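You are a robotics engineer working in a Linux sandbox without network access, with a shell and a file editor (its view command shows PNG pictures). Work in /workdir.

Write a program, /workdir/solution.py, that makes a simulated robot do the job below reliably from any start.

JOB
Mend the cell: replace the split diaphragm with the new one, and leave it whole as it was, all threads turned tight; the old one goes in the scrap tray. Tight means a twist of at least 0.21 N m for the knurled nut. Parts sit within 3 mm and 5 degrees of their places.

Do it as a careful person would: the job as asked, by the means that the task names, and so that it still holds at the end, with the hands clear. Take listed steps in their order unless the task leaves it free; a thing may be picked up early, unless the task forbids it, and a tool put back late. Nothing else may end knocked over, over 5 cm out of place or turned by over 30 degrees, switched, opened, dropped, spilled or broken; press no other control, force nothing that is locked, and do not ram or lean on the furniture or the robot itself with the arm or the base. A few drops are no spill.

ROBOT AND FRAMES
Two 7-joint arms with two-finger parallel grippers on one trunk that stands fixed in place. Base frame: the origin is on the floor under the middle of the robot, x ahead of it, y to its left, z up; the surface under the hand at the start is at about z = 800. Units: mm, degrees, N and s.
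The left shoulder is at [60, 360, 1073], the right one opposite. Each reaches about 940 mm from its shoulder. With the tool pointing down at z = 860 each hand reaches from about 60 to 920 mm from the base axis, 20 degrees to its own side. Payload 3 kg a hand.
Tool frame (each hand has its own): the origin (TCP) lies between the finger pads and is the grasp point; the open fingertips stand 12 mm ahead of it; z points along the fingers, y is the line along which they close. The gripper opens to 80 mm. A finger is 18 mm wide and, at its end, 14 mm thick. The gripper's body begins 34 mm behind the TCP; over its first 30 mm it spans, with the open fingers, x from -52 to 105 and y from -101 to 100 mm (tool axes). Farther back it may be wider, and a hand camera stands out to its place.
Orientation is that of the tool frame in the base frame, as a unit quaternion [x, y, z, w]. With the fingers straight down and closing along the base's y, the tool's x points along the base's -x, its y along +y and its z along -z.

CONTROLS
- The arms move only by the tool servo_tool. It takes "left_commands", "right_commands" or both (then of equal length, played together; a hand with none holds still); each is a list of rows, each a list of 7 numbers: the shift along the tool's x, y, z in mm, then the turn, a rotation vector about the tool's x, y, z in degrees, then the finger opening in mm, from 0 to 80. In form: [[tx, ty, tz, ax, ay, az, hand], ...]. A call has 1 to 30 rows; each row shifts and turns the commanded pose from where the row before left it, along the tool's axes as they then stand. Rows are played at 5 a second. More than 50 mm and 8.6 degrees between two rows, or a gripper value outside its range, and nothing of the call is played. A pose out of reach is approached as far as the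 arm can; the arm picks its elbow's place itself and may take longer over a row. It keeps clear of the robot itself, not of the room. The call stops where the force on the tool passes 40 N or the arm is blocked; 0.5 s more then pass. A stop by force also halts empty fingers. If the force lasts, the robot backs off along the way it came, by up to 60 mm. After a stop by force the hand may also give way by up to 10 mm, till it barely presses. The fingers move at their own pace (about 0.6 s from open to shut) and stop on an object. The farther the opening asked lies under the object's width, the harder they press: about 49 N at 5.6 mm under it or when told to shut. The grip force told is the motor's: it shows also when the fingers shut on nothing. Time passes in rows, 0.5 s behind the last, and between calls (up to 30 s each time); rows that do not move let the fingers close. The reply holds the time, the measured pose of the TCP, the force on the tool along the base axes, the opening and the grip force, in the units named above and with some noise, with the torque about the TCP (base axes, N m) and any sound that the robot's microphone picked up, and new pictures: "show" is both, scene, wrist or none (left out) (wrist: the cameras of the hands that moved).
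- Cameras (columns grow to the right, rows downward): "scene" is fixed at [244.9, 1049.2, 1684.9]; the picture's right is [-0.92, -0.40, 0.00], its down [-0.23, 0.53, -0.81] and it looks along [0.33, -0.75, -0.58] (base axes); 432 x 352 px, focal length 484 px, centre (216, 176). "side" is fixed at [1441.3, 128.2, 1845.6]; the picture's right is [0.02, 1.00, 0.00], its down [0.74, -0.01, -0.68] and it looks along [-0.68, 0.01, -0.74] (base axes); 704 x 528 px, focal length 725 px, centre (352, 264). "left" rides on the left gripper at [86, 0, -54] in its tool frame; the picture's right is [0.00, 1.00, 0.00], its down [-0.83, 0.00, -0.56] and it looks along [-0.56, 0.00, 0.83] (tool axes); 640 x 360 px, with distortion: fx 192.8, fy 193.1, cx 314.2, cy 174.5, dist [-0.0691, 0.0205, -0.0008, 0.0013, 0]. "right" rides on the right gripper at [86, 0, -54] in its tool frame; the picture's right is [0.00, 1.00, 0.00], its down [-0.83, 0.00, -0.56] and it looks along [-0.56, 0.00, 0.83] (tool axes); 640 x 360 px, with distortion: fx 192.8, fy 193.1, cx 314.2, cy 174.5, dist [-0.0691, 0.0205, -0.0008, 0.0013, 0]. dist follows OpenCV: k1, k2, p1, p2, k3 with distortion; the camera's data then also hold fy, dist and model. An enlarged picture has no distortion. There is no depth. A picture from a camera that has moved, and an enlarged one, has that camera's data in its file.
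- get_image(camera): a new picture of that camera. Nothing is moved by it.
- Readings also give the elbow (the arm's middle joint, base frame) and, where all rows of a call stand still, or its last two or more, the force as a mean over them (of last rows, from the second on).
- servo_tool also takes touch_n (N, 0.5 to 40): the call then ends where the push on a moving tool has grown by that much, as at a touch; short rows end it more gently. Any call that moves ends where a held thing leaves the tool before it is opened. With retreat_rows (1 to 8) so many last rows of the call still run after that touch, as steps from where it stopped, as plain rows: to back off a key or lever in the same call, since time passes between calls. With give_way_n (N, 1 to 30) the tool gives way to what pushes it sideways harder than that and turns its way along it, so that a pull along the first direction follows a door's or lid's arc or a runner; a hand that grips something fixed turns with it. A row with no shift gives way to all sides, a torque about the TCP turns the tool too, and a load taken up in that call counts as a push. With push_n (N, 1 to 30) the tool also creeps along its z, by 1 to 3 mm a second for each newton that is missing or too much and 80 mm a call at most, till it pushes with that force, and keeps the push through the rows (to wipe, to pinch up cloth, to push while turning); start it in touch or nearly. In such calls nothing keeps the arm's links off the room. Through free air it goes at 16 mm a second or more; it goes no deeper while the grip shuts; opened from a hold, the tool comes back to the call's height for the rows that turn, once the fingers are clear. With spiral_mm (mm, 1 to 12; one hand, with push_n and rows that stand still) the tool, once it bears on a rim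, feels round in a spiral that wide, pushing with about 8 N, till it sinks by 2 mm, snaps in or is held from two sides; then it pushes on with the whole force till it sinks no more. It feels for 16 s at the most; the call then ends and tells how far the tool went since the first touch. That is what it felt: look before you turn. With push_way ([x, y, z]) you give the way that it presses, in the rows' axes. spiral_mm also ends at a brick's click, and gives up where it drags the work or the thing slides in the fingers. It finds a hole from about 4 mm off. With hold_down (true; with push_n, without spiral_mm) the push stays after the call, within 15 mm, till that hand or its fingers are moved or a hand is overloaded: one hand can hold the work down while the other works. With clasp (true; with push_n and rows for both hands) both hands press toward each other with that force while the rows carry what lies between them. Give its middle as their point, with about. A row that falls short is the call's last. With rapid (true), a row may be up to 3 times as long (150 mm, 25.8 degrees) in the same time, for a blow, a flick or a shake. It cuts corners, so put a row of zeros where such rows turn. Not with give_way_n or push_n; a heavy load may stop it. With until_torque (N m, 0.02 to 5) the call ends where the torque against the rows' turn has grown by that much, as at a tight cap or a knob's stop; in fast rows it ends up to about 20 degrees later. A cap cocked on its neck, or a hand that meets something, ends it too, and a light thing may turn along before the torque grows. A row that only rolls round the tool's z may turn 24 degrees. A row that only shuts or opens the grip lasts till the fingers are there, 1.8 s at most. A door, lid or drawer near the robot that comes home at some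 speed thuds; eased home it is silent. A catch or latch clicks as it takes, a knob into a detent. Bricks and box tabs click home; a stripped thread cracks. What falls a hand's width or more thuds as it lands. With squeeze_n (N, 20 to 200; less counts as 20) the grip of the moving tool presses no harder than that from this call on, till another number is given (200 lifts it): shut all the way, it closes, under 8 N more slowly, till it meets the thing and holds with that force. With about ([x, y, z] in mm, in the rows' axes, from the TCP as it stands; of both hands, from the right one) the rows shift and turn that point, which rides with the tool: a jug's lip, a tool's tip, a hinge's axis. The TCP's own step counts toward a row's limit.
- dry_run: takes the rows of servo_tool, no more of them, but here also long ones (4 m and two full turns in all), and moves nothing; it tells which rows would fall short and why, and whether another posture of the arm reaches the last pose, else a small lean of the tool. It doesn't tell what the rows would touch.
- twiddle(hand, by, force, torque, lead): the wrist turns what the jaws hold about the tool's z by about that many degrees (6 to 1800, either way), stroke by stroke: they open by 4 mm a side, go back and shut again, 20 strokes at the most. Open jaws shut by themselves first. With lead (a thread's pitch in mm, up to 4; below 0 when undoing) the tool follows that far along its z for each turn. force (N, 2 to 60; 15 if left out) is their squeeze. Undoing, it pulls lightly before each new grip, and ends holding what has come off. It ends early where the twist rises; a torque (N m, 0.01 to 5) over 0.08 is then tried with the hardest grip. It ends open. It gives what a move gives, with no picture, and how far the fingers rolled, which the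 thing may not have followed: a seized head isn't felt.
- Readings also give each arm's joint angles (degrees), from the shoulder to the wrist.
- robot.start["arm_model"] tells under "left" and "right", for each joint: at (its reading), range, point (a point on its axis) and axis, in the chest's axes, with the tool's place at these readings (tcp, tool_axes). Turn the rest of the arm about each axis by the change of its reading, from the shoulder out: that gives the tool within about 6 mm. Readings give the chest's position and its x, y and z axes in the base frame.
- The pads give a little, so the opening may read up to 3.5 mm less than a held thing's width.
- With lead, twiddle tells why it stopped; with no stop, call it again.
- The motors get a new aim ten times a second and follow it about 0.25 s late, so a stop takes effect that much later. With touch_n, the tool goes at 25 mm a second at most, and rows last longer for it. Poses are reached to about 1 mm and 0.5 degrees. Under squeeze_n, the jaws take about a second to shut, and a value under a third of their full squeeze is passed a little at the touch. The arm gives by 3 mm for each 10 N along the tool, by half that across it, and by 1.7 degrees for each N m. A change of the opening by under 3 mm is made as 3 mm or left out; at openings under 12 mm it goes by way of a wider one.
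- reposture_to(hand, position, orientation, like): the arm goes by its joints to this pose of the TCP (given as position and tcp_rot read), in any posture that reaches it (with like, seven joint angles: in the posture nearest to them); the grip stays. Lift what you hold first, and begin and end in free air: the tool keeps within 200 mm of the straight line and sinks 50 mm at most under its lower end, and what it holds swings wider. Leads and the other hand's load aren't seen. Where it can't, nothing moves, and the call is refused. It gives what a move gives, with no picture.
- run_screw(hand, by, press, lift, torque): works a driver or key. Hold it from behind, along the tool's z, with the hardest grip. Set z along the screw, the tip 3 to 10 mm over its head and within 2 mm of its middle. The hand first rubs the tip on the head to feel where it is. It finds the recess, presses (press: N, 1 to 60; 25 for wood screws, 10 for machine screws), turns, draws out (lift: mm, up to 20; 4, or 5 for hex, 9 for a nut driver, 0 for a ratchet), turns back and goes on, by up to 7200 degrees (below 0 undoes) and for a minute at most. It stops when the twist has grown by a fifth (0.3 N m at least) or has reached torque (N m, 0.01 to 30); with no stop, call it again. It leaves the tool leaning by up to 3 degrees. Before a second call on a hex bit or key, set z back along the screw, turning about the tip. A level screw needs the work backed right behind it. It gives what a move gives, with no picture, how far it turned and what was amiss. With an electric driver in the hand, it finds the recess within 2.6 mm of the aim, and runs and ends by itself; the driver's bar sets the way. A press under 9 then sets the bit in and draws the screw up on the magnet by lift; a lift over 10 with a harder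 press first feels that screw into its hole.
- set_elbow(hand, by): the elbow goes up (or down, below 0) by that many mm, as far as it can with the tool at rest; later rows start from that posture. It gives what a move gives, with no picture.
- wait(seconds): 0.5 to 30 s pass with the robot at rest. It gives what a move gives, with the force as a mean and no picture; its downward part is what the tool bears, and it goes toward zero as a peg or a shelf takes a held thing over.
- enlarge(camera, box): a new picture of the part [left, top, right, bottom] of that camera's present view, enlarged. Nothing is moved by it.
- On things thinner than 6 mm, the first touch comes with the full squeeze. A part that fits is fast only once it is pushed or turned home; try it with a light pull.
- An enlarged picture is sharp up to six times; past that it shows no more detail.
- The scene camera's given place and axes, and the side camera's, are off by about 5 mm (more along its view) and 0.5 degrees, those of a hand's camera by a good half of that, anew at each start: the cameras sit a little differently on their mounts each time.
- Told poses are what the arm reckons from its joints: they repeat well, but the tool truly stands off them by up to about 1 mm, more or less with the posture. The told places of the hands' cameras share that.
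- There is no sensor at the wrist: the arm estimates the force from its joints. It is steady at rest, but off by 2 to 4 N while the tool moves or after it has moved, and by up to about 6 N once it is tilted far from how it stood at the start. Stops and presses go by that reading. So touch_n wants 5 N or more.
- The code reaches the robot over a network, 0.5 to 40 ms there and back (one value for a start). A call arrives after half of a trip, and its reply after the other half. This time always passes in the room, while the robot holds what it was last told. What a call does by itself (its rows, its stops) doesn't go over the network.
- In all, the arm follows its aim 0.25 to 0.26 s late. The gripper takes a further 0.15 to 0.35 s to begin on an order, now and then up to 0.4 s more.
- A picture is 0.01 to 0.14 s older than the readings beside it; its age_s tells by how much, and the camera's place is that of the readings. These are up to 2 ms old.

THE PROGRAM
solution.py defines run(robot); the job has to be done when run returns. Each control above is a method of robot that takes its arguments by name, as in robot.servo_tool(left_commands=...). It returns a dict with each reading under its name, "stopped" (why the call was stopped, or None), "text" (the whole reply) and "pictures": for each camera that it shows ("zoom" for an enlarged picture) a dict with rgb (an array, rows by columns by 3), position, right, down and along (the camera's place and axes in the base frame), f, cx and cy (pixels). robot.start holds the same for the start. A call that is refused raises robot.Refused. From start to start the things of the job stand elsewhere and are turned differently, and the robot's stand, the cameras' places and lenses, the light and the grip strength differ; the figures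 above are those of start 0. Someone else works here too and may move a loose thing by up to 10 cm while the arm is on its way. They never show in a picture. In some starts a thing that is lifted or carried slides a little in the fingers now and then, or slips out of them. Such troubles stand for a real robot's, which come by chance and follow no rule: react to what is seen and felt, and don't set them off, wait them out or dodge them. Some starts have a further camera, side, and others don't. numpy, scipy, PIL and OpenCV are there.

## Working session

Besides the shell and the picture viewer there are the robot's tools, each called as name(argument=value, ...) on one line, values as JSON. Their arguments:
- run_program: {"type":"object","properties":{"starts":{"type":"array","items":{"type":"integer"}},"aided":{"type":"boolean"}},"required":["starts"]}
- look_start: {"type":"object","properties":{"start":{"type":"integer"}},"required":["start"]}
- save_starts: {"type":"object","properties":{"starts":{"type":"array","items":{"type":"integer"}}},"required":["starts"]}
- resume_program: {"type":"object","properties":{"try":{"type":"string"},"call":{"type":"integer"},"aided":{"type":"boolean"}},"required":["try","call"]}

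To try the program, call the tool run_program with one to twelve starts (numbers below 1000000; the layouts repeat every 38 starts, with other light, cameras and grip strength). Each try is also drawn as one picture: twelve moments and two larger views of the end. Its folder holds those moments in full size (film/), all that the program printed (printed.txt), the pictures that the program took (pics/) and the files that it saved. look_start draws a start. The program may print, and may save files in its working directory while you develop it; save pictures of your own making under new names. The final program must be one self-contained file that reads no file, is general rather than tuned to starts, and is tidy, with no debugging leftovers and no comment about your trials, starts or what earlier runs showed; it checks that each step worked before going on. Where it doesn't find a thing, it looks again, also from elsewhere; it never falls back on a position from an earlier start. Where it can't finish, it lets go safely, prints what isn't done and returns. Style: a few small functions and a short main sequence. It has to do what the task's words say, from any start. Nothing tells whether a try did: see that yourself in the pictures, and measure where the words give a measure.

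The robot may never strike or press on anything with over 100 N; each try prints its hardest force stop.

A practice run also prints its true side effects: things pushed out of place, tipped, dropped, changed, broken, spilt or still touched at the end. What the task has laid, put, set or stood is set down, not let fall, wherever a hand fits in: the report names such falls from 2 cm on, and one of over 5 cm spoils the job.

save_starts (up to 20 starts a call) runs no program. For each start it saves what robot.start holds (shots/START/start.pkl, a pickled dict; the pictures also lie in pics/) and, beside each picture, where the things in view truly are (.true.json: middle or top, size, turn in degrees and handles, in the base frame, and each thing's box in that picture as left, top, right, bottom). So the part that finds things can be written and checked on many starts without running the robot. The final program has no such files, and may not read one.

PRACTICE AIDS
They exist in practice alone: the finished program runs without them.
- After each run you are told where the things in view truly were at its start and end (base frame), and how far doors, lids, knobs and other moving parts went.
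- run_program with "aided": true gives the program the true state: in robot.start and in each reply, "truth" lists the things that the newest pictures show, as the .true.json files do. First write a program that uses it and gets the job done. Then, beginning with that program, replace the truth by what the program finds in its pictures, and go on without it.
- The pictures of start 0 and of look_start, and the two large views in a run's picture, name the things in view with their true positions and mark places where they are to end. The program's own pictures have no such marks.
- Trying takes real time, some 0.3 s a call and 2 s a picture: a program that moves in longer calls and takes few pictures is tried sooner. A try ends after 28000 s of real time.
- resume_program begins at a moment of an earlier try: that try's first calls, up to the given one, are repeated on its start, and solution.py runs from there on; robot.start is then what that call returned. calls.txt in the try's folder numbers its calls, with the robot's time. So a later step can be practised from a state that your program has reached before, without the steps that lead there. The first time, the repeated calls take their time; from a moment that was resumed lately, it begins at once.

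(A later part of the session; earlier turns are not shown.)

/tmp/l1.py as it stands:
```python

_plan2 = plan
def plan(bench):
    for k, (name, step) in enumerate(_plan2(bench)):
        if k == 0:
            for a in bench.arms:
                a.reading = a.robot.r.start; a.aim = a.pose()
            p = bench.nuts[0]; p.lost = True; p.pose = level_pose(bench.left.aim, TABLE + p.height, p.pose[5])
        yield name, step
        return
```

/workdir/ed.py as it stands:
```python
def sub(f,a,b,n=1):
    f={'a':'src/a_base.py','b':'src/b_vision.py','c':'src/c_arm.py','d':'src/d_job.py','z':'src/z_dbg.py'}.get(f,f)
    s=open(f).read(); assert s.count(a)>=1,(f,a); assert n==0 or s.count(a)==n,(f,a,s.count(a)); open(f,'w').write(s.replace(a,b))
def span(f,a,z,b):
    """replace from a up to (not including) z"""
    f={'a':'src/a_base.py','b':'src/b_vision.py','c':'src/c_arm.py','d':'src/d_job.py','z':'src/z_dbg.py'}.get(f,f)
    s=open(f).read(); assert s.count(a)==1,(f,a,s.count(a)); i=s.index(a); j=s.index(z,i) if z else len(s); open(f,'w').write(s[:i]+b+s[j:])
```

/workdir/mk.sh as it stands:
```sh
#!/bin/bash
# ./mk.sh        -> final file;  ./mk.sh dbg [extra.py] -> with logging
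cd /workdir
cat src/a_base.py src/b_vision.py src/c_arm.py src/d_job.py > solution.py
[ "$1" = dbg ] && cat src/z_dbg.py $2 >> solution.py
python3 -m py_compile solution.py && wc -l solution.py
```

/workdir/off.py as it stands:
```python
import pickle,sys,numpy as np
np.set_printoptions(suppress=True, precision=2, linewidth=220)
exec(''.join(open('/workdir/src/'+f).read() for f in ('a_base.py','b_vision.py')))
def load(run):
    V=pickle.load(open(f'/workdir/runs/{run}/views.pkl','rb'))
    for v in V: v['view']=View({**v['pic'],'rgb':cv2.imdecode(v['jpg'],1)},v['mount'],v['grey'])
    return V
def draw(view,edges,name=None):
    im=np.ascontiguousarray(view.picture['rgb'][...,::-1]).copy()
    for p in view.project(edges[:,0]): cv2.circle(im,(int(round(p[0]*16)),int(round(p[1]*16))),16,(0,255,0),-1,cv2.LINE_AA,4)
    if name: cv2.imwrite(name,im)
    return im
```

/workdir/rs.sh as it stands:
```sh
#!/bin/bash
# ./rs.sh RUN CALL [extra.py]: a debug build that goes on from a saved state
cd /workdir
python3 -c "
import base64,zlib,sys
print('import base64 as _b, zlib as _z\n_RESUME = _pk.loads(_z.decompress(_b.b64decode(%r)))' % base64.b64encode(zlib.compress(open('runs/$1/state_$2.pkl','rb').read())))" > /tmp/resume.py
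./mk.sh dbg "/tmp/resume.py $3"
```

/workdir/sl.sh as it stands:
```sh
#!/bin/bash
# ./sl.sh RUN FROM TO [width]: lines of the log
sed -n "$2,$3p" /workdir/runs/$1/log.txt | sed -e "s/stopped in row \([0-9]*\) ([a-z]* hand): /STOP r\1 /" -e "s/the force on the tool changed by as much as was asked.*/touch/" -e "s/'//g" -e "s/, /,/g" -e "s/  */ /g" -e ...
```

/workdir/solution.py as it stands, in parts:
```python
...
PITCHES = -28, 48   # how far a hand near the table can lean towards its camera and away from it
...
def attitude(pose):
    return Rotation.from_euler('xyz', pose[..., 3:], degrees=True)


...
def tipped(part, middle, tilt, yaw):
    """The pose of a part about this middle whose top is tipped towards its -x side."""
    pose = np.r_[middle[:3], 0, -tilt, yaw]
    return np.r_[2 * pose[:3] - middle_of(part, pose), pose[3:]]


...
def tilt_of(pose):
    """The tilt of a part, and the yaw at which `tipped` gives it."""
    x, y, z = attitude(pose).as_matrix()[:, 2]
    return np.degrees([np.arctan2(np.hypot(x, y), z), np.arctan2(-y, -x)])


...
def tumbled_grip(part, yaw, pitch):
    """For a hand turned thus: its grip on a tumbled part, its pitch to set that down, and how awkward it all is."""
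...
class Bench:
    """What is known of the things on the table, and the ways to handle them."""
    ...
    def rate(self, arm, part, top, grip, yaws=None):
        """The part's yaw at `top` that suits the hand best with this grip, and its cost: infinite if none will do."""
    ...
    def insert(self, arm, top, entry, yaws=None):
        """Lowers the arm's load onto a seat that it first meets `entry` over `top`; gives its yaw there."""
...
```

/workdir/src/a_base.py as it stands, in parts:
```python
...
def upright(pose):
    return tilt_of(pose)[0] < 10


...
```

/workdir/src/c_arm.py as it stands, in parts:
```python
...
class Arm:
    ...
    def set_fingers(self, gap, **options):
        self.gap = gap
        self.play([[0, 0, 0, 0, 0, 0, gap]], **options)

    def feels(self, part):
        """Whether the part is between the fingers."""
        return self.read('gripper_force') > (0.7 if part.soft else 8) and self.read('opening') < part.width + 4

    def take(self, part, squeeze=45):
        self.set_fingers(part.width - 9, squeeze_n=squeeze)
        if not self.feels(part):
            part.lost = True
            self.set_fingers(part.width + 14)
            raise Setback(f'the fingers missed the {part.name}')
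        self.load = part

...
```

View /tmp/m.png

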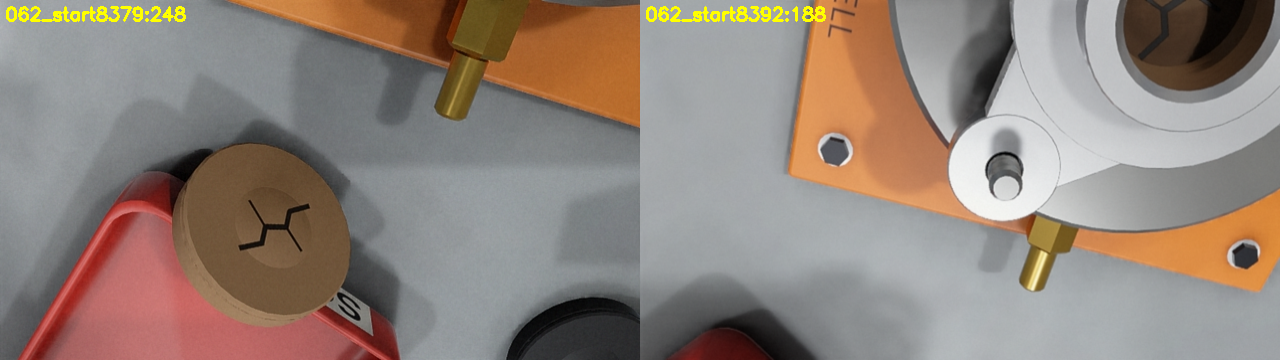

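```bash
cd /workdir && ./mk.sh >/dev/null && ls runs/062_start8379/state_* && cat > /tmp/g.py <<'EOF'
import pickle,sys,glob
sys.path.insert(0,'/workdir')
from solution import *
import solution as S
np.set_printoptions(suppress=True, precision=1, linewidth=200)
def load(run,n=None):
    fs=sorted(glob.glob(f'/workdir/runs/{run}/state_*.pkl'),key=lambda f:int(f.split('_')[-1][:-4]))
    R=pickle.load(open(fs[-1] if n is None else f'/workdir/runs/{run}/state_{n}.pkl','rb'))
    class Rb: pass
    r=Rb(); r.start=R['start']
    for p in r.start['pictures'].values(): p['rgb']=cv2.imdecode(p['rgb'],1)
    b=Bench(r); vars(b).update(R['bench'])
    for p,(p.pose,p.lost) in zip(b.parts,R['parts']): pass
    for a,d in zip(b.arms,R['arms']): vars(a).update(d); a.load=None
    return b
if __name__=='__main__':
    b=load('062_start8379'); part=b.old
    print(b.tray); b.tray[:2]=664,-58
    part.pose=tipped(part,np.array([675.9,15.08,825.4]),57,-111)
    yaws=tilt_of(part.pose)[1]+np.arange(-540,541,10); C=[]
    for arm,yaw,pitch in product(b.arms,yaws,(*PITCHES,-14,0,20,32)):
        grip,end,awk=tumbled_grip(part,yaw,pitch)
        x,y,z=attitude(np.r_[0,0,0,0,pitch,yaw]).inv().apply(attitude(part.pose).as_matrix()[:,2])
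        c=b.rate(arm,part,part.pose,grip,[yaw])[1]
        if np.isfinite(c): C.append((c+awk/2,c,arm.side,yaw,pitch,end,x,y,z))
    for c in sorted(C)[:40]: print('%.0f %.0f %s yaw %.0f pitch %.0f end %.0f  n %.2f %.2f %.2f'%c)
EOF
python3 /tmp/g.py
```

```text
runs/062_start8379/state_100.pkl
runs/062_start8379/state_144.pkl
runs/062_start8379/state_18.pkl
runs/062_start8379/state_188.pkl
runs/062_start8379/state_221.pkl
runs/062_start8379/state_38.pkl
[664.4 -59.3 830.    0.    0.  159.1]
75 11 right yaw 19 pitch 0 end -28  n 0.54 0.64 0.54
76 12 left yaw 19 pitch 0 end -28  n 0.54 0.64 0.54
77 15 left yaw -161 pitch 0 end 45  n -0.54 -0.64 0.54
78 16 right yaw 199 pitch 0 end 45  n -0.54 -0.64 0.54
79 7 right yaw 19 pitch -14 end -28  n 0.65 0.64 0.40
80 9 left yaw 19 pitch -14 end -28  n 0.65 0.64 0.40
82 11 left yaw -161 pitch 20 end 48  n -0.69 -0.64 0.33
83 12 right yaw 199 pitch 20 end 48  n -0.69 -0.64 0.33
87 17 right yaw 29 pitch -14 end -28  n 0.76 0.54 0.37
89 20 left yaw -151 pitch 20 end 48  n -0.79 -0.54 0.29
89 18 left yaw 29 pitch -14 end -28  n 0.76 0.54 0.37
89 8 right yaw 19 pitch -28 end -28  n 0.73 0.64 0.23
89 11 left yaw -161 pitch 32 end 48  n -0.75 -0.64 0.18
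90 9 left yaw 19 pitch -28 end -28  n 0.73 0.64 0.23
90 13 right yaw 199 pitch 32 end 48  n -0.75 -0.64 0.18
91 22 right yaw 209 pitch 20 end 48  n -0.79 -0.54 0.29
98 20 left yaw -151 pitch 32 end 48  n -0.83 -0.54 0.12
100 22 right yaw 209 pitch 32 end 48  n -0.83 -0.54 0.12
1081 1020 right yaw 29 pitch 0 end -28  n 0.64 0.54 0.54
1082 1024 left yaw -151 pitch 0 end 48  n -0.64 -0.54 0.54
1083 1022 left yaw 29 pitch 0 end -28  n 0.64 0.54 0.54
1084 1026 right yaw 209 pitch 0 end 48  n -0.64 -0.54 0.54
1084 1032 left yaw -151 pitch -14 end 36  n -0.49 -0.54 0.68
1086 1034 right yaw 209 pitch -14 end 36  n -0.49 -0.54 0.68
1112 1041 left yaw -61 pitch 20 end 48  n -0.69 0.64 0.33
1114 1043 right yaw -61 pitch 20 end 48  n -0.69 0.64 0.33
1115 1052 left yaw -61 pitch 0 end 45  n -0.54 0.64 0.54
1115 1043 right yaw 119 pitch -14 end -28  n 0.65 -0.64 0.40
1117 1054 right yaw -61 pitch 0 end 45  n -0.54 0.64 0.54
1118 1054 right yaw 119 pitch 0 end -28  n 0.54 -0.64 0.54
1121 1043 right yaw -61 pitch 32 end 48  n -0.75 0.64 0.18
1145 1063 right yaw 29 pitch -28 end -28  n 0.82 0.54 0.18
1147 1065 left yaw 29 pitch -28 end -28  n 0.82 0.54 0.18
inf 6 right yaw 9 pitch -28 end -28  n 0.63 0.73 0.28
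inf 6 left yaw 9 pitch -28 end -28  n 0.63 0.73 0.28
inf 11 left yaw -171 pitch 32 end 48  n -0.64 -0.73 0.24
inf 11 left yaw -51 pitch 20 end 48  n -0.58 0.73 0.37
inf 11 right yaw 189 pitch 32 end 48  n -0.64 -0.73 0.24
inf 13 right yaw -51 pitch 20 end 48  n -0.58 0.73 0.37
inf 13 right yaw -51 pitch 32 end 48  n -0.64 0.73 0.24
```

```bash
cd /workdir && cp -r src old/src_062 && cat > /tmp/e.py <<'EOF'
from ed import *
sub('c', '''        self.set_fingers(part.width - 9, squeeze_n=squeeze)
        if not self.feels(part):
''', '''        """Shuts the fingers on a part; further, if need be, on one that lies askew between them."""
        self.set_fingers(part.width - 9, squeeze_n=squeeze)
        while not (self.feels(part) or upright(part.pose)) and self.gap > 15:
            self.set_fingers(self.gap - 9)
        if not self.feels(part):
''')
EOF
PYTHONPATH=. python3 /tmp/e.py && sed -e 's/bench.nuts\[0\]/bench.old/' /tmp/l1.py > /tmp/l5.py && ./rs.sh 062_start8379 221 /tmp/l5.py; ./sl.sh 062_start8379 236 242
```

```text
1462 solution.py
 459.0 #231 l 9 {touch_n: 20} p [711.8,159.8,896.7] F [-2.1,-2.2,-0.9] o 52.9 36.7 j [12,35,6,95,-4,50,21] 
 462.0 #232 l 12 {} p [682.8,30.9,877.3] F [-2.2,-3.8,0.5] o 59.9 0.0 j [18,41,12,89,-11,52,0] 
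 462.0 DROP split diaphragm at [ -29.36 -129.34 876.8 ]
 462.7 #233 l 1 {} p [683.1,30.9,888.8] F [-0.5,-0.3,-0.4] o 59.9 0.0 j [18,40,13,89,-11,53,0] 
 463.9 #234 l 1 {} p [683.1,30.9,889.0] F [-0.5,-0.3,-0.3] o 45.1 0.1 j [18,40,13,89,-11,53,0] 
 463.9 SETBACK the split diaphragm slipped out of the fingers
 466.4 #235 l 10 {} p [664.0,-59.1,991.1] F [-1.8,-1.5,2.5] o 45.1 0.1 j [24,39,15,74,-10,68,5] 
```

resume_program(try="062_start8379", call=234, aided=true)

```text
start 8379: the program ran to its end; ended at 1160 s after 268 calls; force stops 0; side effects: scrap tray was pushed out of place; picture: runs/063_start8379/film.png
truly, at the start (base frame, mm): new diaphragm middle [806.0, -14.0, 805.0], turned 27.0 degrees; clamp flange middle [726.0, 160.0, 869.0], turned -89.0 degrees; knurled nut middle [766.0, 161.0, 876.0], turned -89.0 degrees; knurled nut middle [686.0, 113.0, 876.0], turned -89.0 degrees; knurled nut middle [684.0, 206.0, 876.0], turned -89.0 degrees; split diaphragm middle [712.0, 160.0, 852.0], turned -89.0 degrees; scrap tray top [663.0, -60.0, 803.0], turned 159.0 degrees; scrap tray middle [663.0, -60.0, 815.0], turned 159.0 degrees; retest tray middle [654.0, -486.0, 817.0], turned -91.0 degrees
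truly, at the end (base frame, mm): new diaphragm middle [806.0, -14.0, 805.0], turned 27.0 degrees; clamp flange middle [736.0, 410.0, 810.0], turned -91.0 degrees; knurled nut middle [623.0, 311.0, 810.0], turned -54.0 degrees; knurled nut middle [621.0, 379.0, 810.0], turned -113.0 degrees; knurled nut middle [693.0, 310.0, 810.0], turned -165.0 degrees; split diaphragm middle [550.0, -194.0, 809.0], turned 114.0 degrees; scrap tray top [554.0, -194.0, 803.0], turned 159.0 degrees; retest tray middle [654.0, -486.0, 817.0], turned -91.0 degrees
A try to scrap the split diaphragm failed: something is in the way of the split diaphragm.
A try to scrap the split diaphragm failed: the split diaphragm is nowhere to be seen.
The cell is mended.
```

```bash
cd /workdir && ./sl.sh 063_start8379 1 400 175 | grep -v "LIKELY" | awk '{print}' | sed -e 's/ j \[[^]]*\]//' | head -150
```

```text
 0.0 ===== scrap the split diaphragm call 221
 465.6 #222 r 6 {} p [379.6,-504.4,1130.0] F [1.8,0.2,2.1] o 79.9 0.1 
 468.1 #223 l 10 {} p [664.8,-58.5,992.0] F [-0.5,0.3,1.2] o 57.0 0.1 
 468.1 TRUTH [(new diaph,[806.0,-14.0,805.0],0),(split dia,[676.0,15.0,825.0],57)]
 469.4 #225 l 1 {} p [664.8,-58.4,991.9] F [-1.1,0.2,0.0] o 79.9 0.1 
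 470.2 #226 r 1 {} p [380.5,-504.3,1130.8] F [0.6,0.1,1.0] o 79.9 0.1 
 472.9 #227 l 11 {rapid: True} p [582.5,31.0,1100.0] F [-1.1,-0.9,0.0] o 79.9 0.0 
 472.9 TRUTH [(new diaph,[806.0,-14.0,805.0],0),(split dia,[676.0,15.0,825.0],57)]
 477.1 #229 l 15 {} p [651.2,222.8,935.6] F [-1.6,-1.0,2.0] o 79.9 0.1 
 479.9 #231 l 11 {rapid: True} p [650.4,222.7,935.7] F [-0.8,-0.9,0.8] o 79.9 0.0 
 479.9 SIGHT #232 split diaphragm 2 near [650.66 223.24 807. ] -> NONE mid [633.77 208.01 825.41] tilt [ 92. 176.] yaw 175 q33% e6 rival 69 4.4 []
 490.6 #233 l 11 {rapid: True} p [689.7,16.4,936.9] F [0.6,-0.2,2.6] o 79.9 0.0 
 493.4 #235 l 11 {rapid: True} p [690.0,16.5,935.9] F [-0.6,-0.3,2.0] o 79.9 0.1 
 493.4 SIGHT #236 split diaphragm 2 near [689.66 16.24 807. ] -> OK mid [676.02 14.95 825.49] tilt [ 57. -111.] yaw 256 q87% e10 rival 124 9.0 [(split dia,[676.0,15.0,825.0],5
 508.0 #237 l 24 {} p [378.9,503.3,1131.3] F [-1.2,-1.1,0.7] o 79.9 0.0 
 513.5 #238 r 25 {} p [677.1,13.8,891.3] F [0.6,-1.2,0.7] o 79.9 0.0 
 514.7 #239 r 1 {} p [677.0,13.8,891.4] F [0.7,-1.1,0.8] o 68.1 0.0 
 514.7 SIGHT #240 split diaphragm 1 near [677.66 19.28 828.47] -> OK mid [674.57 14.9 826.23] tilt [ 58. -111.] yaw 256 q62% e4 [(split dia,[676.0,15.0,825.0],57)]
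 517.5 #241 r 11 {touch_n: 8} p [676.8,13.7,843.2] F [0.6,-0.3,2.9] o 68.1 0.1 
 518.6 #242 r 3 {touch_n: 8} p [675.8,14.8,835.8] F [0.0,-0.9,3.1] o 68.1 0.0 
 519.6 #243 r 2 {touch_n: 8} p [676.0,14.9,831.6] F [0.2,-0.3,2.1] o 68.1 0.2 
 520.7 #244 r 1 {squeeze_n: 45} p [676.0,15.0,831.6] F [0.2,-0.2,2.2] o 45.1 0.0 
 521.8 #245 r 1 {} p [676.0,15.0,831.6] F [0.2,-0.2,2.1] o 35.1 0.1 
 522.9 #246 r 1 {} p [676.0,14.9,831.6] F [0.3,-0.3,1.8] o 27.0 0.1 
 523.9 #247 r 1 {} p [676.0,15.0,831.6] F [0.6,-0.3,1.7] o 18.1 0.0 
 529.4 #248 r 1 {} p [676.0,14.9,831.7] F [0.5,0.3,1.7] o 13.7 20.3 
 531.7 #249 r 9 {touch_n: 20} p [675.9,14.5,866.3] F [-0.2,-0.3,-1.1] o 13.7 21.0 
 536.1 #250 r 18 {rapid: True} p [489.7,0.6,863.2] F [0.6,0.7,0.8] o 13.3 20.3 
 537.8 #251 r 7 {touch_n: 6} p [489.9,0.8,846.9] F [0.1,-0.6,2.4] o 13.7 20.8 STOP r6 touch
 539.1 #252 r 1 {} p [489.8,0.7,846.9] F [0.3,-0.5,1.1] o 62.9 0.1 
 541.2 #253 r 8 {} p [489.5,0.5,907.0] F [-0.4,-0.7,-0.1] o 62.9 0.1 
 542.0 #254 l 1 {} p [379.4,503.2,1131.0] F [-0.8,-2.0,-0.2] o 79.9 0.1 
 543.1 #255 r 1 {} p [489.5,0.6,906.9] F [-0.3,-0.8,-0.1] o 79.9 0.1 
 544.7 #256 set_elbow r p [490.3,1.2,907.3] F [-0.1,0.6,1.6]
 549.9 #257 r 23 {rapid: True} p [378.2,-503.4,1132.4] F [-0.3,0.4,0.7] o 79.9 0.1 
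 554.0 #258 l 18 {} p [385.2,-3.5,1100.7] F [-0.4,-1.4,1.0] o 79.9 0.0 
 554.0 TRUTH [(new diaph,[806.0,-14.0,805.0],0),(split dia,[493.0,-2.0,827.0],90)]
 555.7 #260 set_elbow l p [385.3,-3.7,1100.6] F [0.2,0.7,0.9]
 558.6 #261 l 12 {} p [497.5,-17.7,936.5] F [-0.1,-1.5,0.6] o 79.9 0.0 
 559.9 #263 set_elbow l p [497.4,-17.9,936.8] F [-0.2,-0.4,0.1]
 562.4 #264 l 10 {rapid: True} p [498.0,-16.7,935.5] F [-0.8,-1.5,1.0] o 79.9 0.0 
 562.4 SIGHT #265 split diaphragm 2 near [497.66 -16.76 807. ] -> OK mid [492.15 -2.17 826.02] tilt [ 90. -97.] yaw 254 q61% e9 rival 93 5.6 [(split dia,[493.0,-2.0,827.0],90)
 572.3 #266 set_elbow l p [498.0,-16.7,935.5] F [-0.9,-1.5,0.8]
 577.5 #267 l 23 {} p [380.8,503.3,1132.4] F [-1.3,-1.2,0.1] o 79.9 0.0 
 582.8 #268 r 24 {} p [493.2,3.6,891.0] F [0.3,0.2,1.7] o 79.9 0.0 
 583.9 #269 r 1 {} p [493.1,3.8,891.2] F [0.1,0.3,1.8] o 68.1 0.0 
 583.9 SIGHT #270 split diaphragm 1 near [492.82 3.29 826. ] -> OK mid [492.92 -2.3 828.07] tilt [ 90. -96.] yaw 254 q86% e5 [(split dia,[493.0,-2.0,827.0],90)]
 586.7 #271 r 11 {touch_n: 8} p [493.0,3.8,843.1] F [-0.2,-0.2,2.0] o 68.1 0.1 
 587.8 #272 r 3 {touch_n: 8} p [493.3,3.7,842.1] F [-0.2,-0.8,3.4] o 68.1 0.1 STOP r3 touch
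 587.8 SETBACK something is in the way of the split diaphragm
 589.4 #273 set_elbow r p [493.1,4.2,841.7] F [0.0,-1.7,1.5]
 595.2 #274 r 26 {} p [380.4,-504.5,1130.7] F [0.3,0.9,0.8] o 68.1 0.1 
 600.5 #275 l 24 {} p [663.5,-59.9,989.7] F [-2.2,0.7,3.5] o 79.9 0.0 
 601.7 #277 set_elbow l p [663.5,-60.0,990.2] F [-2.8,0.5,1.9]
 604.2 #278 l 10 {rapid: True} p [563.0,-59.9,1100.4] F [-0.5,-1.9,0.3] o 79.9 0.0 
 606.3 #280 set_elbow l p [562.9,-59.8,1100.5] F [-0.5,-2.0,0.3]
 610.8 #281 l 20 {} p [377.8,503.0,1131.9] F [-0.3,-1.8,2.2] o 79.9 0.0 
 611.8 #282 set_elbow r p [380.5,-504.2,1130.7] F [-0.4,0.5,1.3]
 617.1 #283 r 24 {} p [492.1,-0.9,890.5] F [0.6,-0.1,1.9] o 68.1 0.0 
 617.9 #284 r 1 {} p [492.2,-0.9,890.9] F [0.7,-0.2,2.0] o 68.1 0.0 
 617.9 SIGHT #285 split diaphragm 1 near [492.82 3.29 826. ] -> OK mid [493.09 -1.59 824.7 ] tilt [ 90. -96.] yaw 254 q61% e7 [(split dia,[493.0,-2.0,827.0],90)]
 620.7 #286 r 11 {touch_n: 8} p [491.1,-1.3,842.3] F [-0.8,0.5,2.0] o 68.1 0.1 
 621.8 #287 r 3 {touch_n: 8} p [494.0,-1.1,834.3] F [-1.2,-0.8,3.2] o 68.1 0.0 
 622.7 #288 r 2 {touch_n: 8} p [494.0,-1.0,830.0] F [-0.6,-0.9,3.7] o 68.1 0.0 
 623.9 #289 r 1 {squeeze_n: 45} p [494.0,-1.0,830.0] F [-0.6,-0.9,3.6] o 45.1 0.1 
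 625.0 #290 r 1 {} p [494.0,-1.1,830.0] F [-0.7,-0.9,3.4] o 35.9 0.1 
 626.1 #291 r 1 {} p [494.0,-1.1,830.0] F [-0.8,-0.9,3.4] o 27.0 0.0 
 627.0 #292 r 1 {} p [494.0,-1.1,830.0] F [-0.7,-0.9,3.1] o 18.1 0.0 
 632.6 #293 r 1 {} p [494.0,-1.1,830.1] F [-0.3,-0.1,2.9] o 13.7 20.9 
 634.9 #294 r 9 {touch_n: 20} p [493.1,-1.0,865.0] F [-0.6,1.0,-1.2] o 13.7 21.0 
 639.7 #295 r 20 {rapid: True} p [540.8,-119.8,864.3] F [-1.3,0.5,5.2] o 13.7 21.3 
 641.6 #296 r 7 {touch_n: 6} p [540.6,-119.6,836.1] F [-0.7,-0.1,3.5] o 13.7 20.8 
 643.4 #297 r 8 {touch_n: 6} p [539.9,-119.7,829.2] F [0.6,-0.5,1.9] o 13.7 21.5 STOP r6 touch
 644.7 #298 r 1 {} p [540.0,-119.7,829.6] F [0.5,1.0,1.5] o 63.3 0.0 
 646.8 #299 r 8 {} p [540.7,-119.4,889.1] F [-0.4,-0.5,0.8] o 63.3 0.0 
 647.6 #300 l 1 {} p [377.3,502.7,1132.3] F [-1.8,-0.4,1.6] o 79.9 0.0 
 648.7 #301 r 1 {} p [540.6,-119.4,889.0] F [-0.3,-0.6,0.7] o 79.9 0.0 
 649.6 #302 set_elbow r p [540.6,-119.6,889.3] F [-0.2,-0.8,0.9]
 654.6 #303 r 22 {rapid: True} p [380.5,-505.0,1130.6] F [0.8,-0.3,0.8] o 79.9 0.1 
 659.3 #304 l 21 {} p [434.5,-122.5,1100.8] F [-1.6,-1.0,0.5] o 79.9 0.1 
 659.3 TRUTH [(new diaph,[806.0,-14.0,805.0],0),(split dia,[541.0,-119.0,827.0],90)]
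 660.8 #306 set_elbow l p [434.5,-122.4,1100.9] F [-1.6,-1.2,0.6]
 663.9 #307 l 13 {} p [561.5,-109.6,935.3] F [-0.7,-1.9,1.2] o 79.9 0.1 
 665.1 #309 set_elbow l p [561.4,-109.6,935.4] F [0.5,-0.7,0.7]
 667.8 #310 l 11 {rapid: True} p [562.6,-109.5,935.9] F [-0.4,-0.1,0.9] o 79.9 0.1 
 667.8 SIGHT #311 split diaphragm 2 near [ 562.16 -109.76 807. ] -> NONE mid [ 542.26 -114.98 827.29] tilt [ 100. -112.] yaw 248 q52% e8 rival 147 4.8 [(split dia,[541.0,-119.
 676.9 #312 set_elbow l p [562.5,-109.6,936.2] F [-1.3,-0.8,1.2]
 679.4 #313 l 10 {rapid: True} p [537.4,-127.6,935.6] F [-1.1,-2.0,-0.1] o 79.9 0.1 
 682.0 #315 l 10 {rapid: True} p [538.9,-127.8,936.1] F [-2.0,-1.8,0.0] o 79.9 0.1 
 682.0 SIGHT #316 split diaphragm 2 near [ 538.16 -127.76 807. ] -> NONE mid [ 540.69 -119.63 826.57] tilt [91. 71.] yaw -106 q54% e8 rival 88 7.1 [(split dia,[541.0,-119.0,82
 690.8 #317 set_elbow l p [538.9,-127.8,936.1] F [-2.0,-1.9,-0.2]
 693.8 #318 l 12 {rapid: True} p [645.5,81.9,935.5] F [-1.5,-2.7,1.6] o 79.9 0.0 
 696.4 #320 l 10 {rapid: True} p [644.2,82.1,936.1] F [0.1,-2.0,1.2] o 79.9 0.1 
 696.4 SIGHT #321 split diaphragm 2 near [644.66 82.24 807. ] -> NONE mid [635.27 103.47 825.27] tilt [ 99. 178.] yaw 181 q30% e5 rival 92 3.0 []
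 707.4 #322 l 13 {rapid: True} p [492.0,81.1,1100.1] F [-2.2,-0.7,1.0] o 79.9 0.1 
 707.4 TRUTH [(new diaph,[806.0,-14.0,805.0],0),(split dia,[541.0,-119.0,827.0],90)]
 711.7 #324 l 15 {} p [553.8,-144.4,936.4] F [-1.1,-1.6,0.4] o 79.9 0.1 
 714.5 #326 l 11 {rapid: True} p [553.5,-144.3,936.4] F [-1.2,-1.1,1.4] o 79.9 0.0 
 714.5 SIGHT #327 split diaphragm 2 near [ 553.16 -144.26 807. ] -> NONE mid [ 543.33 -120.36 834.62] tilt [ 84. -111.] yaw 242 q48% e7 rival 78 3.7 [(split dia,[541.0,-119.0,
 723.0 #328 set_elbow l p [553.6,-144.3,936.5] F [-1.8,-1.4,1.5]
 726.6 #329 l 15 {rapid: True} p [643.9,224.7,934.1] F [-0.8,-1.6,0.9] o 79.9 0.0 
 729.2 #331 l 10 {rapid: True} p [643.8,224.5,935.4] F [0.0,-1.1,1.7] o 79.9 0.0 
 729.2 SIGHT #332 split diaphragm 2 near [643.16 224.74 807. ] -> NONE mid [633.82 215.39 824.23] tilt [ 92. -180.] yaw 180 q38% e6 rival 87 4.4 []
 740.6 #333 l 14 {} p [534.9,-101.1,937.0] F [-0.5,-0.6,1.6] o 79.9 0.1 
 743.4 #335 l 11 {rapid: True} p [533.7,-100.5,935.6] F [0.2,-1.9,1.8] o 79.9 0.0 
 743.4 SIGHT #336 split diaphragm 2 near [ 533.66 -100.76 807. ] -> NONE mid [ 542.24 -104.45 840.04] tilt [ 144. -129.] yaw 235 q36% e6 rival 104 4.7 [(split dia,[541.0,-119.
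 752.5 #337 set_elbow l p [533.6,-100.9,935.9] F [-0.9,-2.4,1.9]
 756.3 #338 l 16 {rapid: True} p [732.1,39.6,1100.4] F [-2.4,-0.5,1.8] o 79.9 0.2 
 756.3 TRUTH [(new diaph,[806.0,-14.0,805.0],0),(split dia,[541.0,-119.0,827.0],90)]
 760.3 #340 l 13 {rapid: True} p [776.0,94.9,935.9] F [-0.8,0.3,0.2] o 79.9 0.1 
 763.1 #342 l 11 {rapid: True} p [774.9,96.1,936.0] F [-1.2,-0.9,1.1] o 79.9 0.1 
 763.1 SIGHT #343 split diaphragm 2 near [775.16 95.74 807. ] -> NONE mid [762.68 89.21 821.55] tilt [126. -92.] yaw 263 q29% e5 rival 126 3.8 []
 773.8 #344 l 11 {rapid: True} p [749.8,90.3,991.2] F [-0.4,-1.1,2.1] o 79.9 0.2 
 776.6 #346 l 11 {rapid: True} p [749.1,89.5,991.3] F [-0.3,-0.6,1.0] o 79.9 0.1 
 776.6 SIGHT #347 split diaphragm 2 near [749.66 89.74 862. ] -> NONE mid [741.53 82.07 850.19] tilt [111. -89.] yaw 274 q42% e6 rival 86 3.8 []
 787.6 #348 l 12 {rapid: True} p [769.1,224.3,935.0] F [-0.8,-2.8,1.1] o 79.9 0.1 
 790.2 #350 l 10 {rapid: True} p [769.4,224.9,936.4] F [-0.6,-1.9,1.6] o 79.9 0.0 
 790.2 SIGHT #351 split diaphragm 2 near [769.16 224.74 807. ] -> NONE mid [761.44 228.63 820.16] tilt [138. 88.] yaw 87 q22% e4 rival 70 3.3 []
 801.4 #352 l 13 {rapid: True} p [732.9,320.3,1100.1] F [-3.1,-2.8,-0.2] o 79.9 0.2 
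 801.4 TRUTH [(new diaph,[806.0,-14.0,805.0],0),(split dia,[541.0,-119.0,827.0],90)]
 805.4 #354 l 12 {} p [659.5,135.2,991.2] F [0.0,-3.0,0.8] o 79.9 0.1 
 808.2 #356 l 11 {rapid: True} p [660.0,137.1,991.4] F [-2.0,-2.1,0.4] o 79.9 0.0 
 808.2 SIGHT #357 split diaphragm 2 near [659.66 136.24 862. ] -> NONE mid [656.6 156.88 863.3 ] tilt [ 98. -172.] yaw 181 q42% e7 rival 107 5.7 []
 819.1 #358 l 11 {rapid: True} p [665.5,97.0,936.1] F [-1.8,-0.5,1.8] o 79.9 0.2 
 821.9 #360 l 11 {rapid: True} p [665.4,96.9,935.7] F [-1.1,-2.7,0.5] o 79.9 0.2 
 821.9 SIGHT #361 split diaphragm 2 near [665.66 97.24 807. ] -> NONE mid [667.92 94.94 828.52] tilt [ 90. -121.] yaw 242 q26% e4 rival 91 3.5 []
 832.5 #362 l 10 {rapid: True} p [658.1,65.9,936.5] F [-2.6,-2.2,0.9] o 79.9 0.2 
 835.1 #364 l 10 {rapid: True} p [658.4,65.5,936.0] F [-1.6,-0.9,1.4] o 79.9 0.1 
 835.1 SIGHT #365 split diaphragm 2 near [658.16 65.74 807. ] -> NONE mid [657.31 78.12 829.97] tilt [ 89. -107.] yaw 254 q28% e4 rival 91 2.8 []
 846.6 #366 l 15 {rapid: True} p [572.8,-119.6,1100.7] F [0.3,-0.8,1.2] o 79.9 0.0 
 846.6 TRUTH [(new diaph,[806.0,-14.0,805.0],0),(split dia,[541.0,-119.0,827.0],90)]
 851.5 #368 l 15 {} p [625.6,91.6,936.1] F [-0.8,-0.7,1.1] o 79.9 0.0 
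 854.1 #370 l 10 {rapid: True} p [625.2,91.1,936.4] F [-0.4,-1.3,0.9] o 79.9 0.1 
 854.1 SIGHT #371 split diaphragm 2 near [625.16 91.24 807. ] -> NONE mid [610.44 106.77 827.82] tilt [120. -8.] yaw -3 q32% e5 rival 102 4.3 []
 862.8 #372 set_elbow l p [625.2,91.1,936.4] F [-0.3,-1.5,0.9]
 866.0 #373 l 13 {rapid: True} p [835.0,298.7,935.7] F [-1.5,0.5,1.6] o 79.9 0.0 
 868.6 #375 l 10 {rapid: True} p [850.5,298.7,935.4] F [-2.0,-2.3,1.3] o 79.9 0.1 
 868.6 SIGHT #376 split diaphragm 2 near [910.16 293.74 807. ] -> NONE mid [896.22 310.23 843.89] tilt [69. 91.] yaw 86 q36% e4 rival 121 2.5 []
 879.4 #377 l 11 {rapid: True} p [794.2,87.9,936.2] F [0.7,0.1,1.8] o 79.9 0.1 
 882.0 #379 l 10 {rapid: True} p [794.3,88.0,936.1] F [-0.6,-1.9,0.9] o 79.9 0.1 
 882.0 SIGHT #380 split diaphragm 2 near [794.66 88.24 807. ] -> NONE mid [781.15 106.92 822.98] tilt [121. -1.] yaw -3 q30% e5 rival 78 2.9 []
 895.6 #381 l 26 {} p [492.4,400.6,1100.1] F [-0.4,-1.8,0.0] o 79.9 0.0 
 895.6 TRUTH [(new diaph,[806.0,-14.0,805.0],0),(split dia,[541.0,-119.0,827.0],90)]
 902.4 #383 l 24 {} p [565.8,-172.9,935.0] F [-2.3,0.4,0.6] o 79.9 0.0 
 903.5 #385 set_elbow l p [566.1,-172.6,935.5] F [-1.1,0.0,0.0]
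 906.0 #386 l 10 {rapid: True} p [565.9,-173.1,935.6] F [-1.9,-1.1,-0.4] o 79.9 0.1 
 906.0 SIGHT #387 split diaphragm 2 near [ 566.66 -172.76 807. ] -> NONE mid [ 568.04 -160.4 822. ] tilt [127. 75.] yaw 75 q24% e4 rival 143 3.7 []
 914.8 #388 set_elbow l p [566.0,-173.0,935.7] F [-0.7,-1.5,0.1]
 917.3 #389 l 10 {rapid: True} p [537.0,-169.4,936.3] F [-0.2,-0.9,0.5] o 79.9 0.0 
 919.9 #391 l 10 {rapid: True} p [536.8,-169.8,935.9] F [-0.9,-1.3,1.9] o 79.9 0.1 
```

View /workdir/runs/063_start8379/film.png

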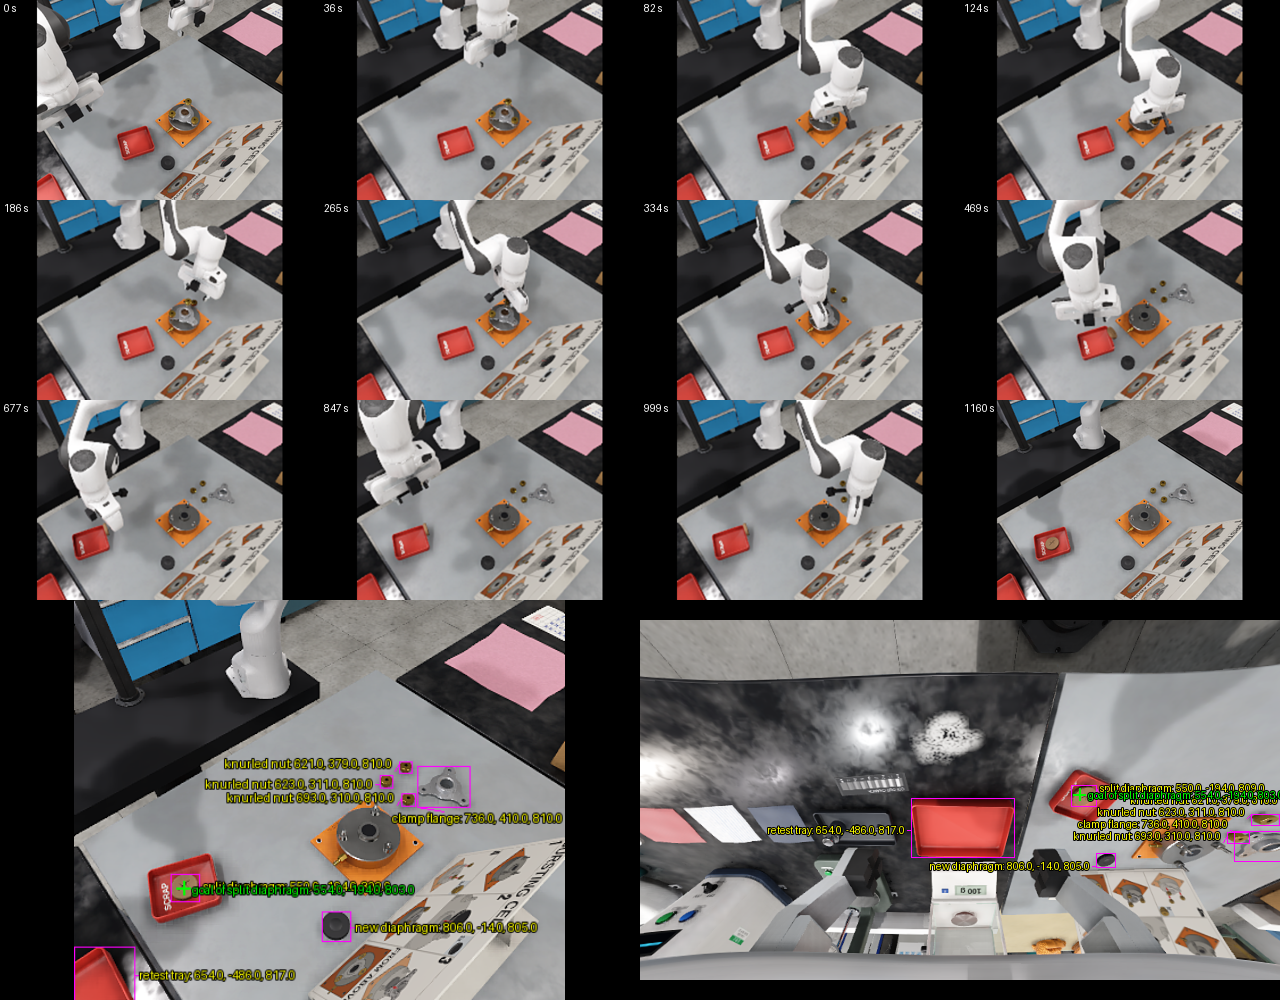

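```bash
cd /workdir && python3 - <<'EOF'
import pickle
V=pickle.load(open('runs/063_start8379/views.pkl','rb'))
last=None
for v in V:
    t=[(x.get('centre') or x.get('top'),x.get('yaw')) for x in v['truth'] or [] if 'scrap' in x['name']][:1]
    if v['n']<320: print(v['n'],t)
EOF
python3 vw2.py 063_start8379:240 063_start8379:259 063_start8379:279 063_start8379:305; cat vw2.py | head -30
```

```text
224 [([663.0, -60.0, 803.0], 159.0)]
228 [([663.0, -60.0, 803.0], 159.0)]
230 [([663.0, -60.0, 803.0], 159.0)]
232 [([663.0, -60.0, 803.0], 159.0)]
234 [([663.0, -60.0, 803.0], 159.0)]
236 [([663.0, -60.0, 803.0], 159.0)]
240 [([663.0, -60.0, 803.0], 159.0)]
259 [([471.0, 72.0, 803.0], -5.0)]
262 [([471.0, 72.0, 803.0], -5.0)]
265 [([471.0, 72.0, 803.0], -5.0)]
270 [([471.0, 72.0, 803.0], -5.0)]
276 [([471.0, 73.0, 803.0], -5.0)]
279 [([471.0, 73.0, 803.0], -5.0)]
285 [([471.0, 73.0, 803.0], -5.0)]
305 [([546.0, -195.0, 803.0], 161.0)]
308 [([546.0, -195.0, 803.0], 161.0)]
311 [([546.0, -195.0, 803.0], 161.0)]
314 [([546.0, -195.0, 803.0], 161.0)]
316 [([546.0, -195.0, 803.0], 161.0)]
319 [([546.0, -195.0, 803.0], 161.0)]
# python3 vw2.py RUN:n RUN:n ... : montage of saved views, plain
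exec(open('/workdir/off.py').read())
ims=[]; cache={}
for a in sys.argv[1:]:
    run,n=a.split(':')
    if run not in cache: cache={run:load(run)}
    for v in cache[run]:
        if v['n']==int(n):
            im=cv2.resize(np.ascontiguousarray(v['view'].picture['rgb'][...,::-1]),(640,360)); cv2.putText(im,a,(5,20),0,0.6,(0,255,255),2); ims.append(im)
c=min(len(ims),2 if len(ims)<5 else 3)
while len(ims)%c: ims.append(ims[0]*0)
cv2.imwrite('/tmp/m.png',np.vstack([np.hstack(ims[i:i+c]) for i in range(0,len(ims),c)]))
```

```bash
cd /workdir && cp old/src_062/*.py src/ && ./mk.sh && diff old/solution_057.py solution.py; awk 'length>120' solution.py | wc -l; grep -n -i -E "open\(|pickle|truth|dbg|debug|imwrite" solution.py
```

```text
1362 solution.py
712c712,717
<         self.follow([*raised(path, hop), path[-1]] if hop else path[1:])
---
>         try:
>             self.follow([*raised(path, hop), path[-1]] if hop else path[1:])
>         except Setback:   # what it turns sits on a thread, and must not be carried off
>             if self.load:
>                 self.release()
>             raise
1222,1225c1227,1231
<         if nut.lost:
<             self.search(nut)
<         if arm.load or not on_stud(nut, stud):
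<             return
---
>         if nut.pose[2] > NUT_LOOSE - 2:   # one that has only just caught on its thread jams unless first turned in
>             self.go_to_nut(stud, grip, last)
>             arm.take(nut, 25)
>             arm.swing(stud, grip, first)
>             arm.release()
1238a1245,1252
>     def take_off(self, nut, stud):
>         """Unscrews a nut and lays it aside."""
>         if nut.lost:
>             self.search(nut)
>         if on_stud(nut, stud) and not self.holder(nut):
>             self.unscrew(nut, stud)
>         self.lay_aside(nut)
> 
1333,1334c1347
<         yield 'undo a nut', partial(bench.unscrew, nut, stud)
<         yield 'lay the nut aside', partial(bench.lay_aside, nut)
---
>         yield 'take a nut off', partial(bench.take_off, nut, stud)
0
```

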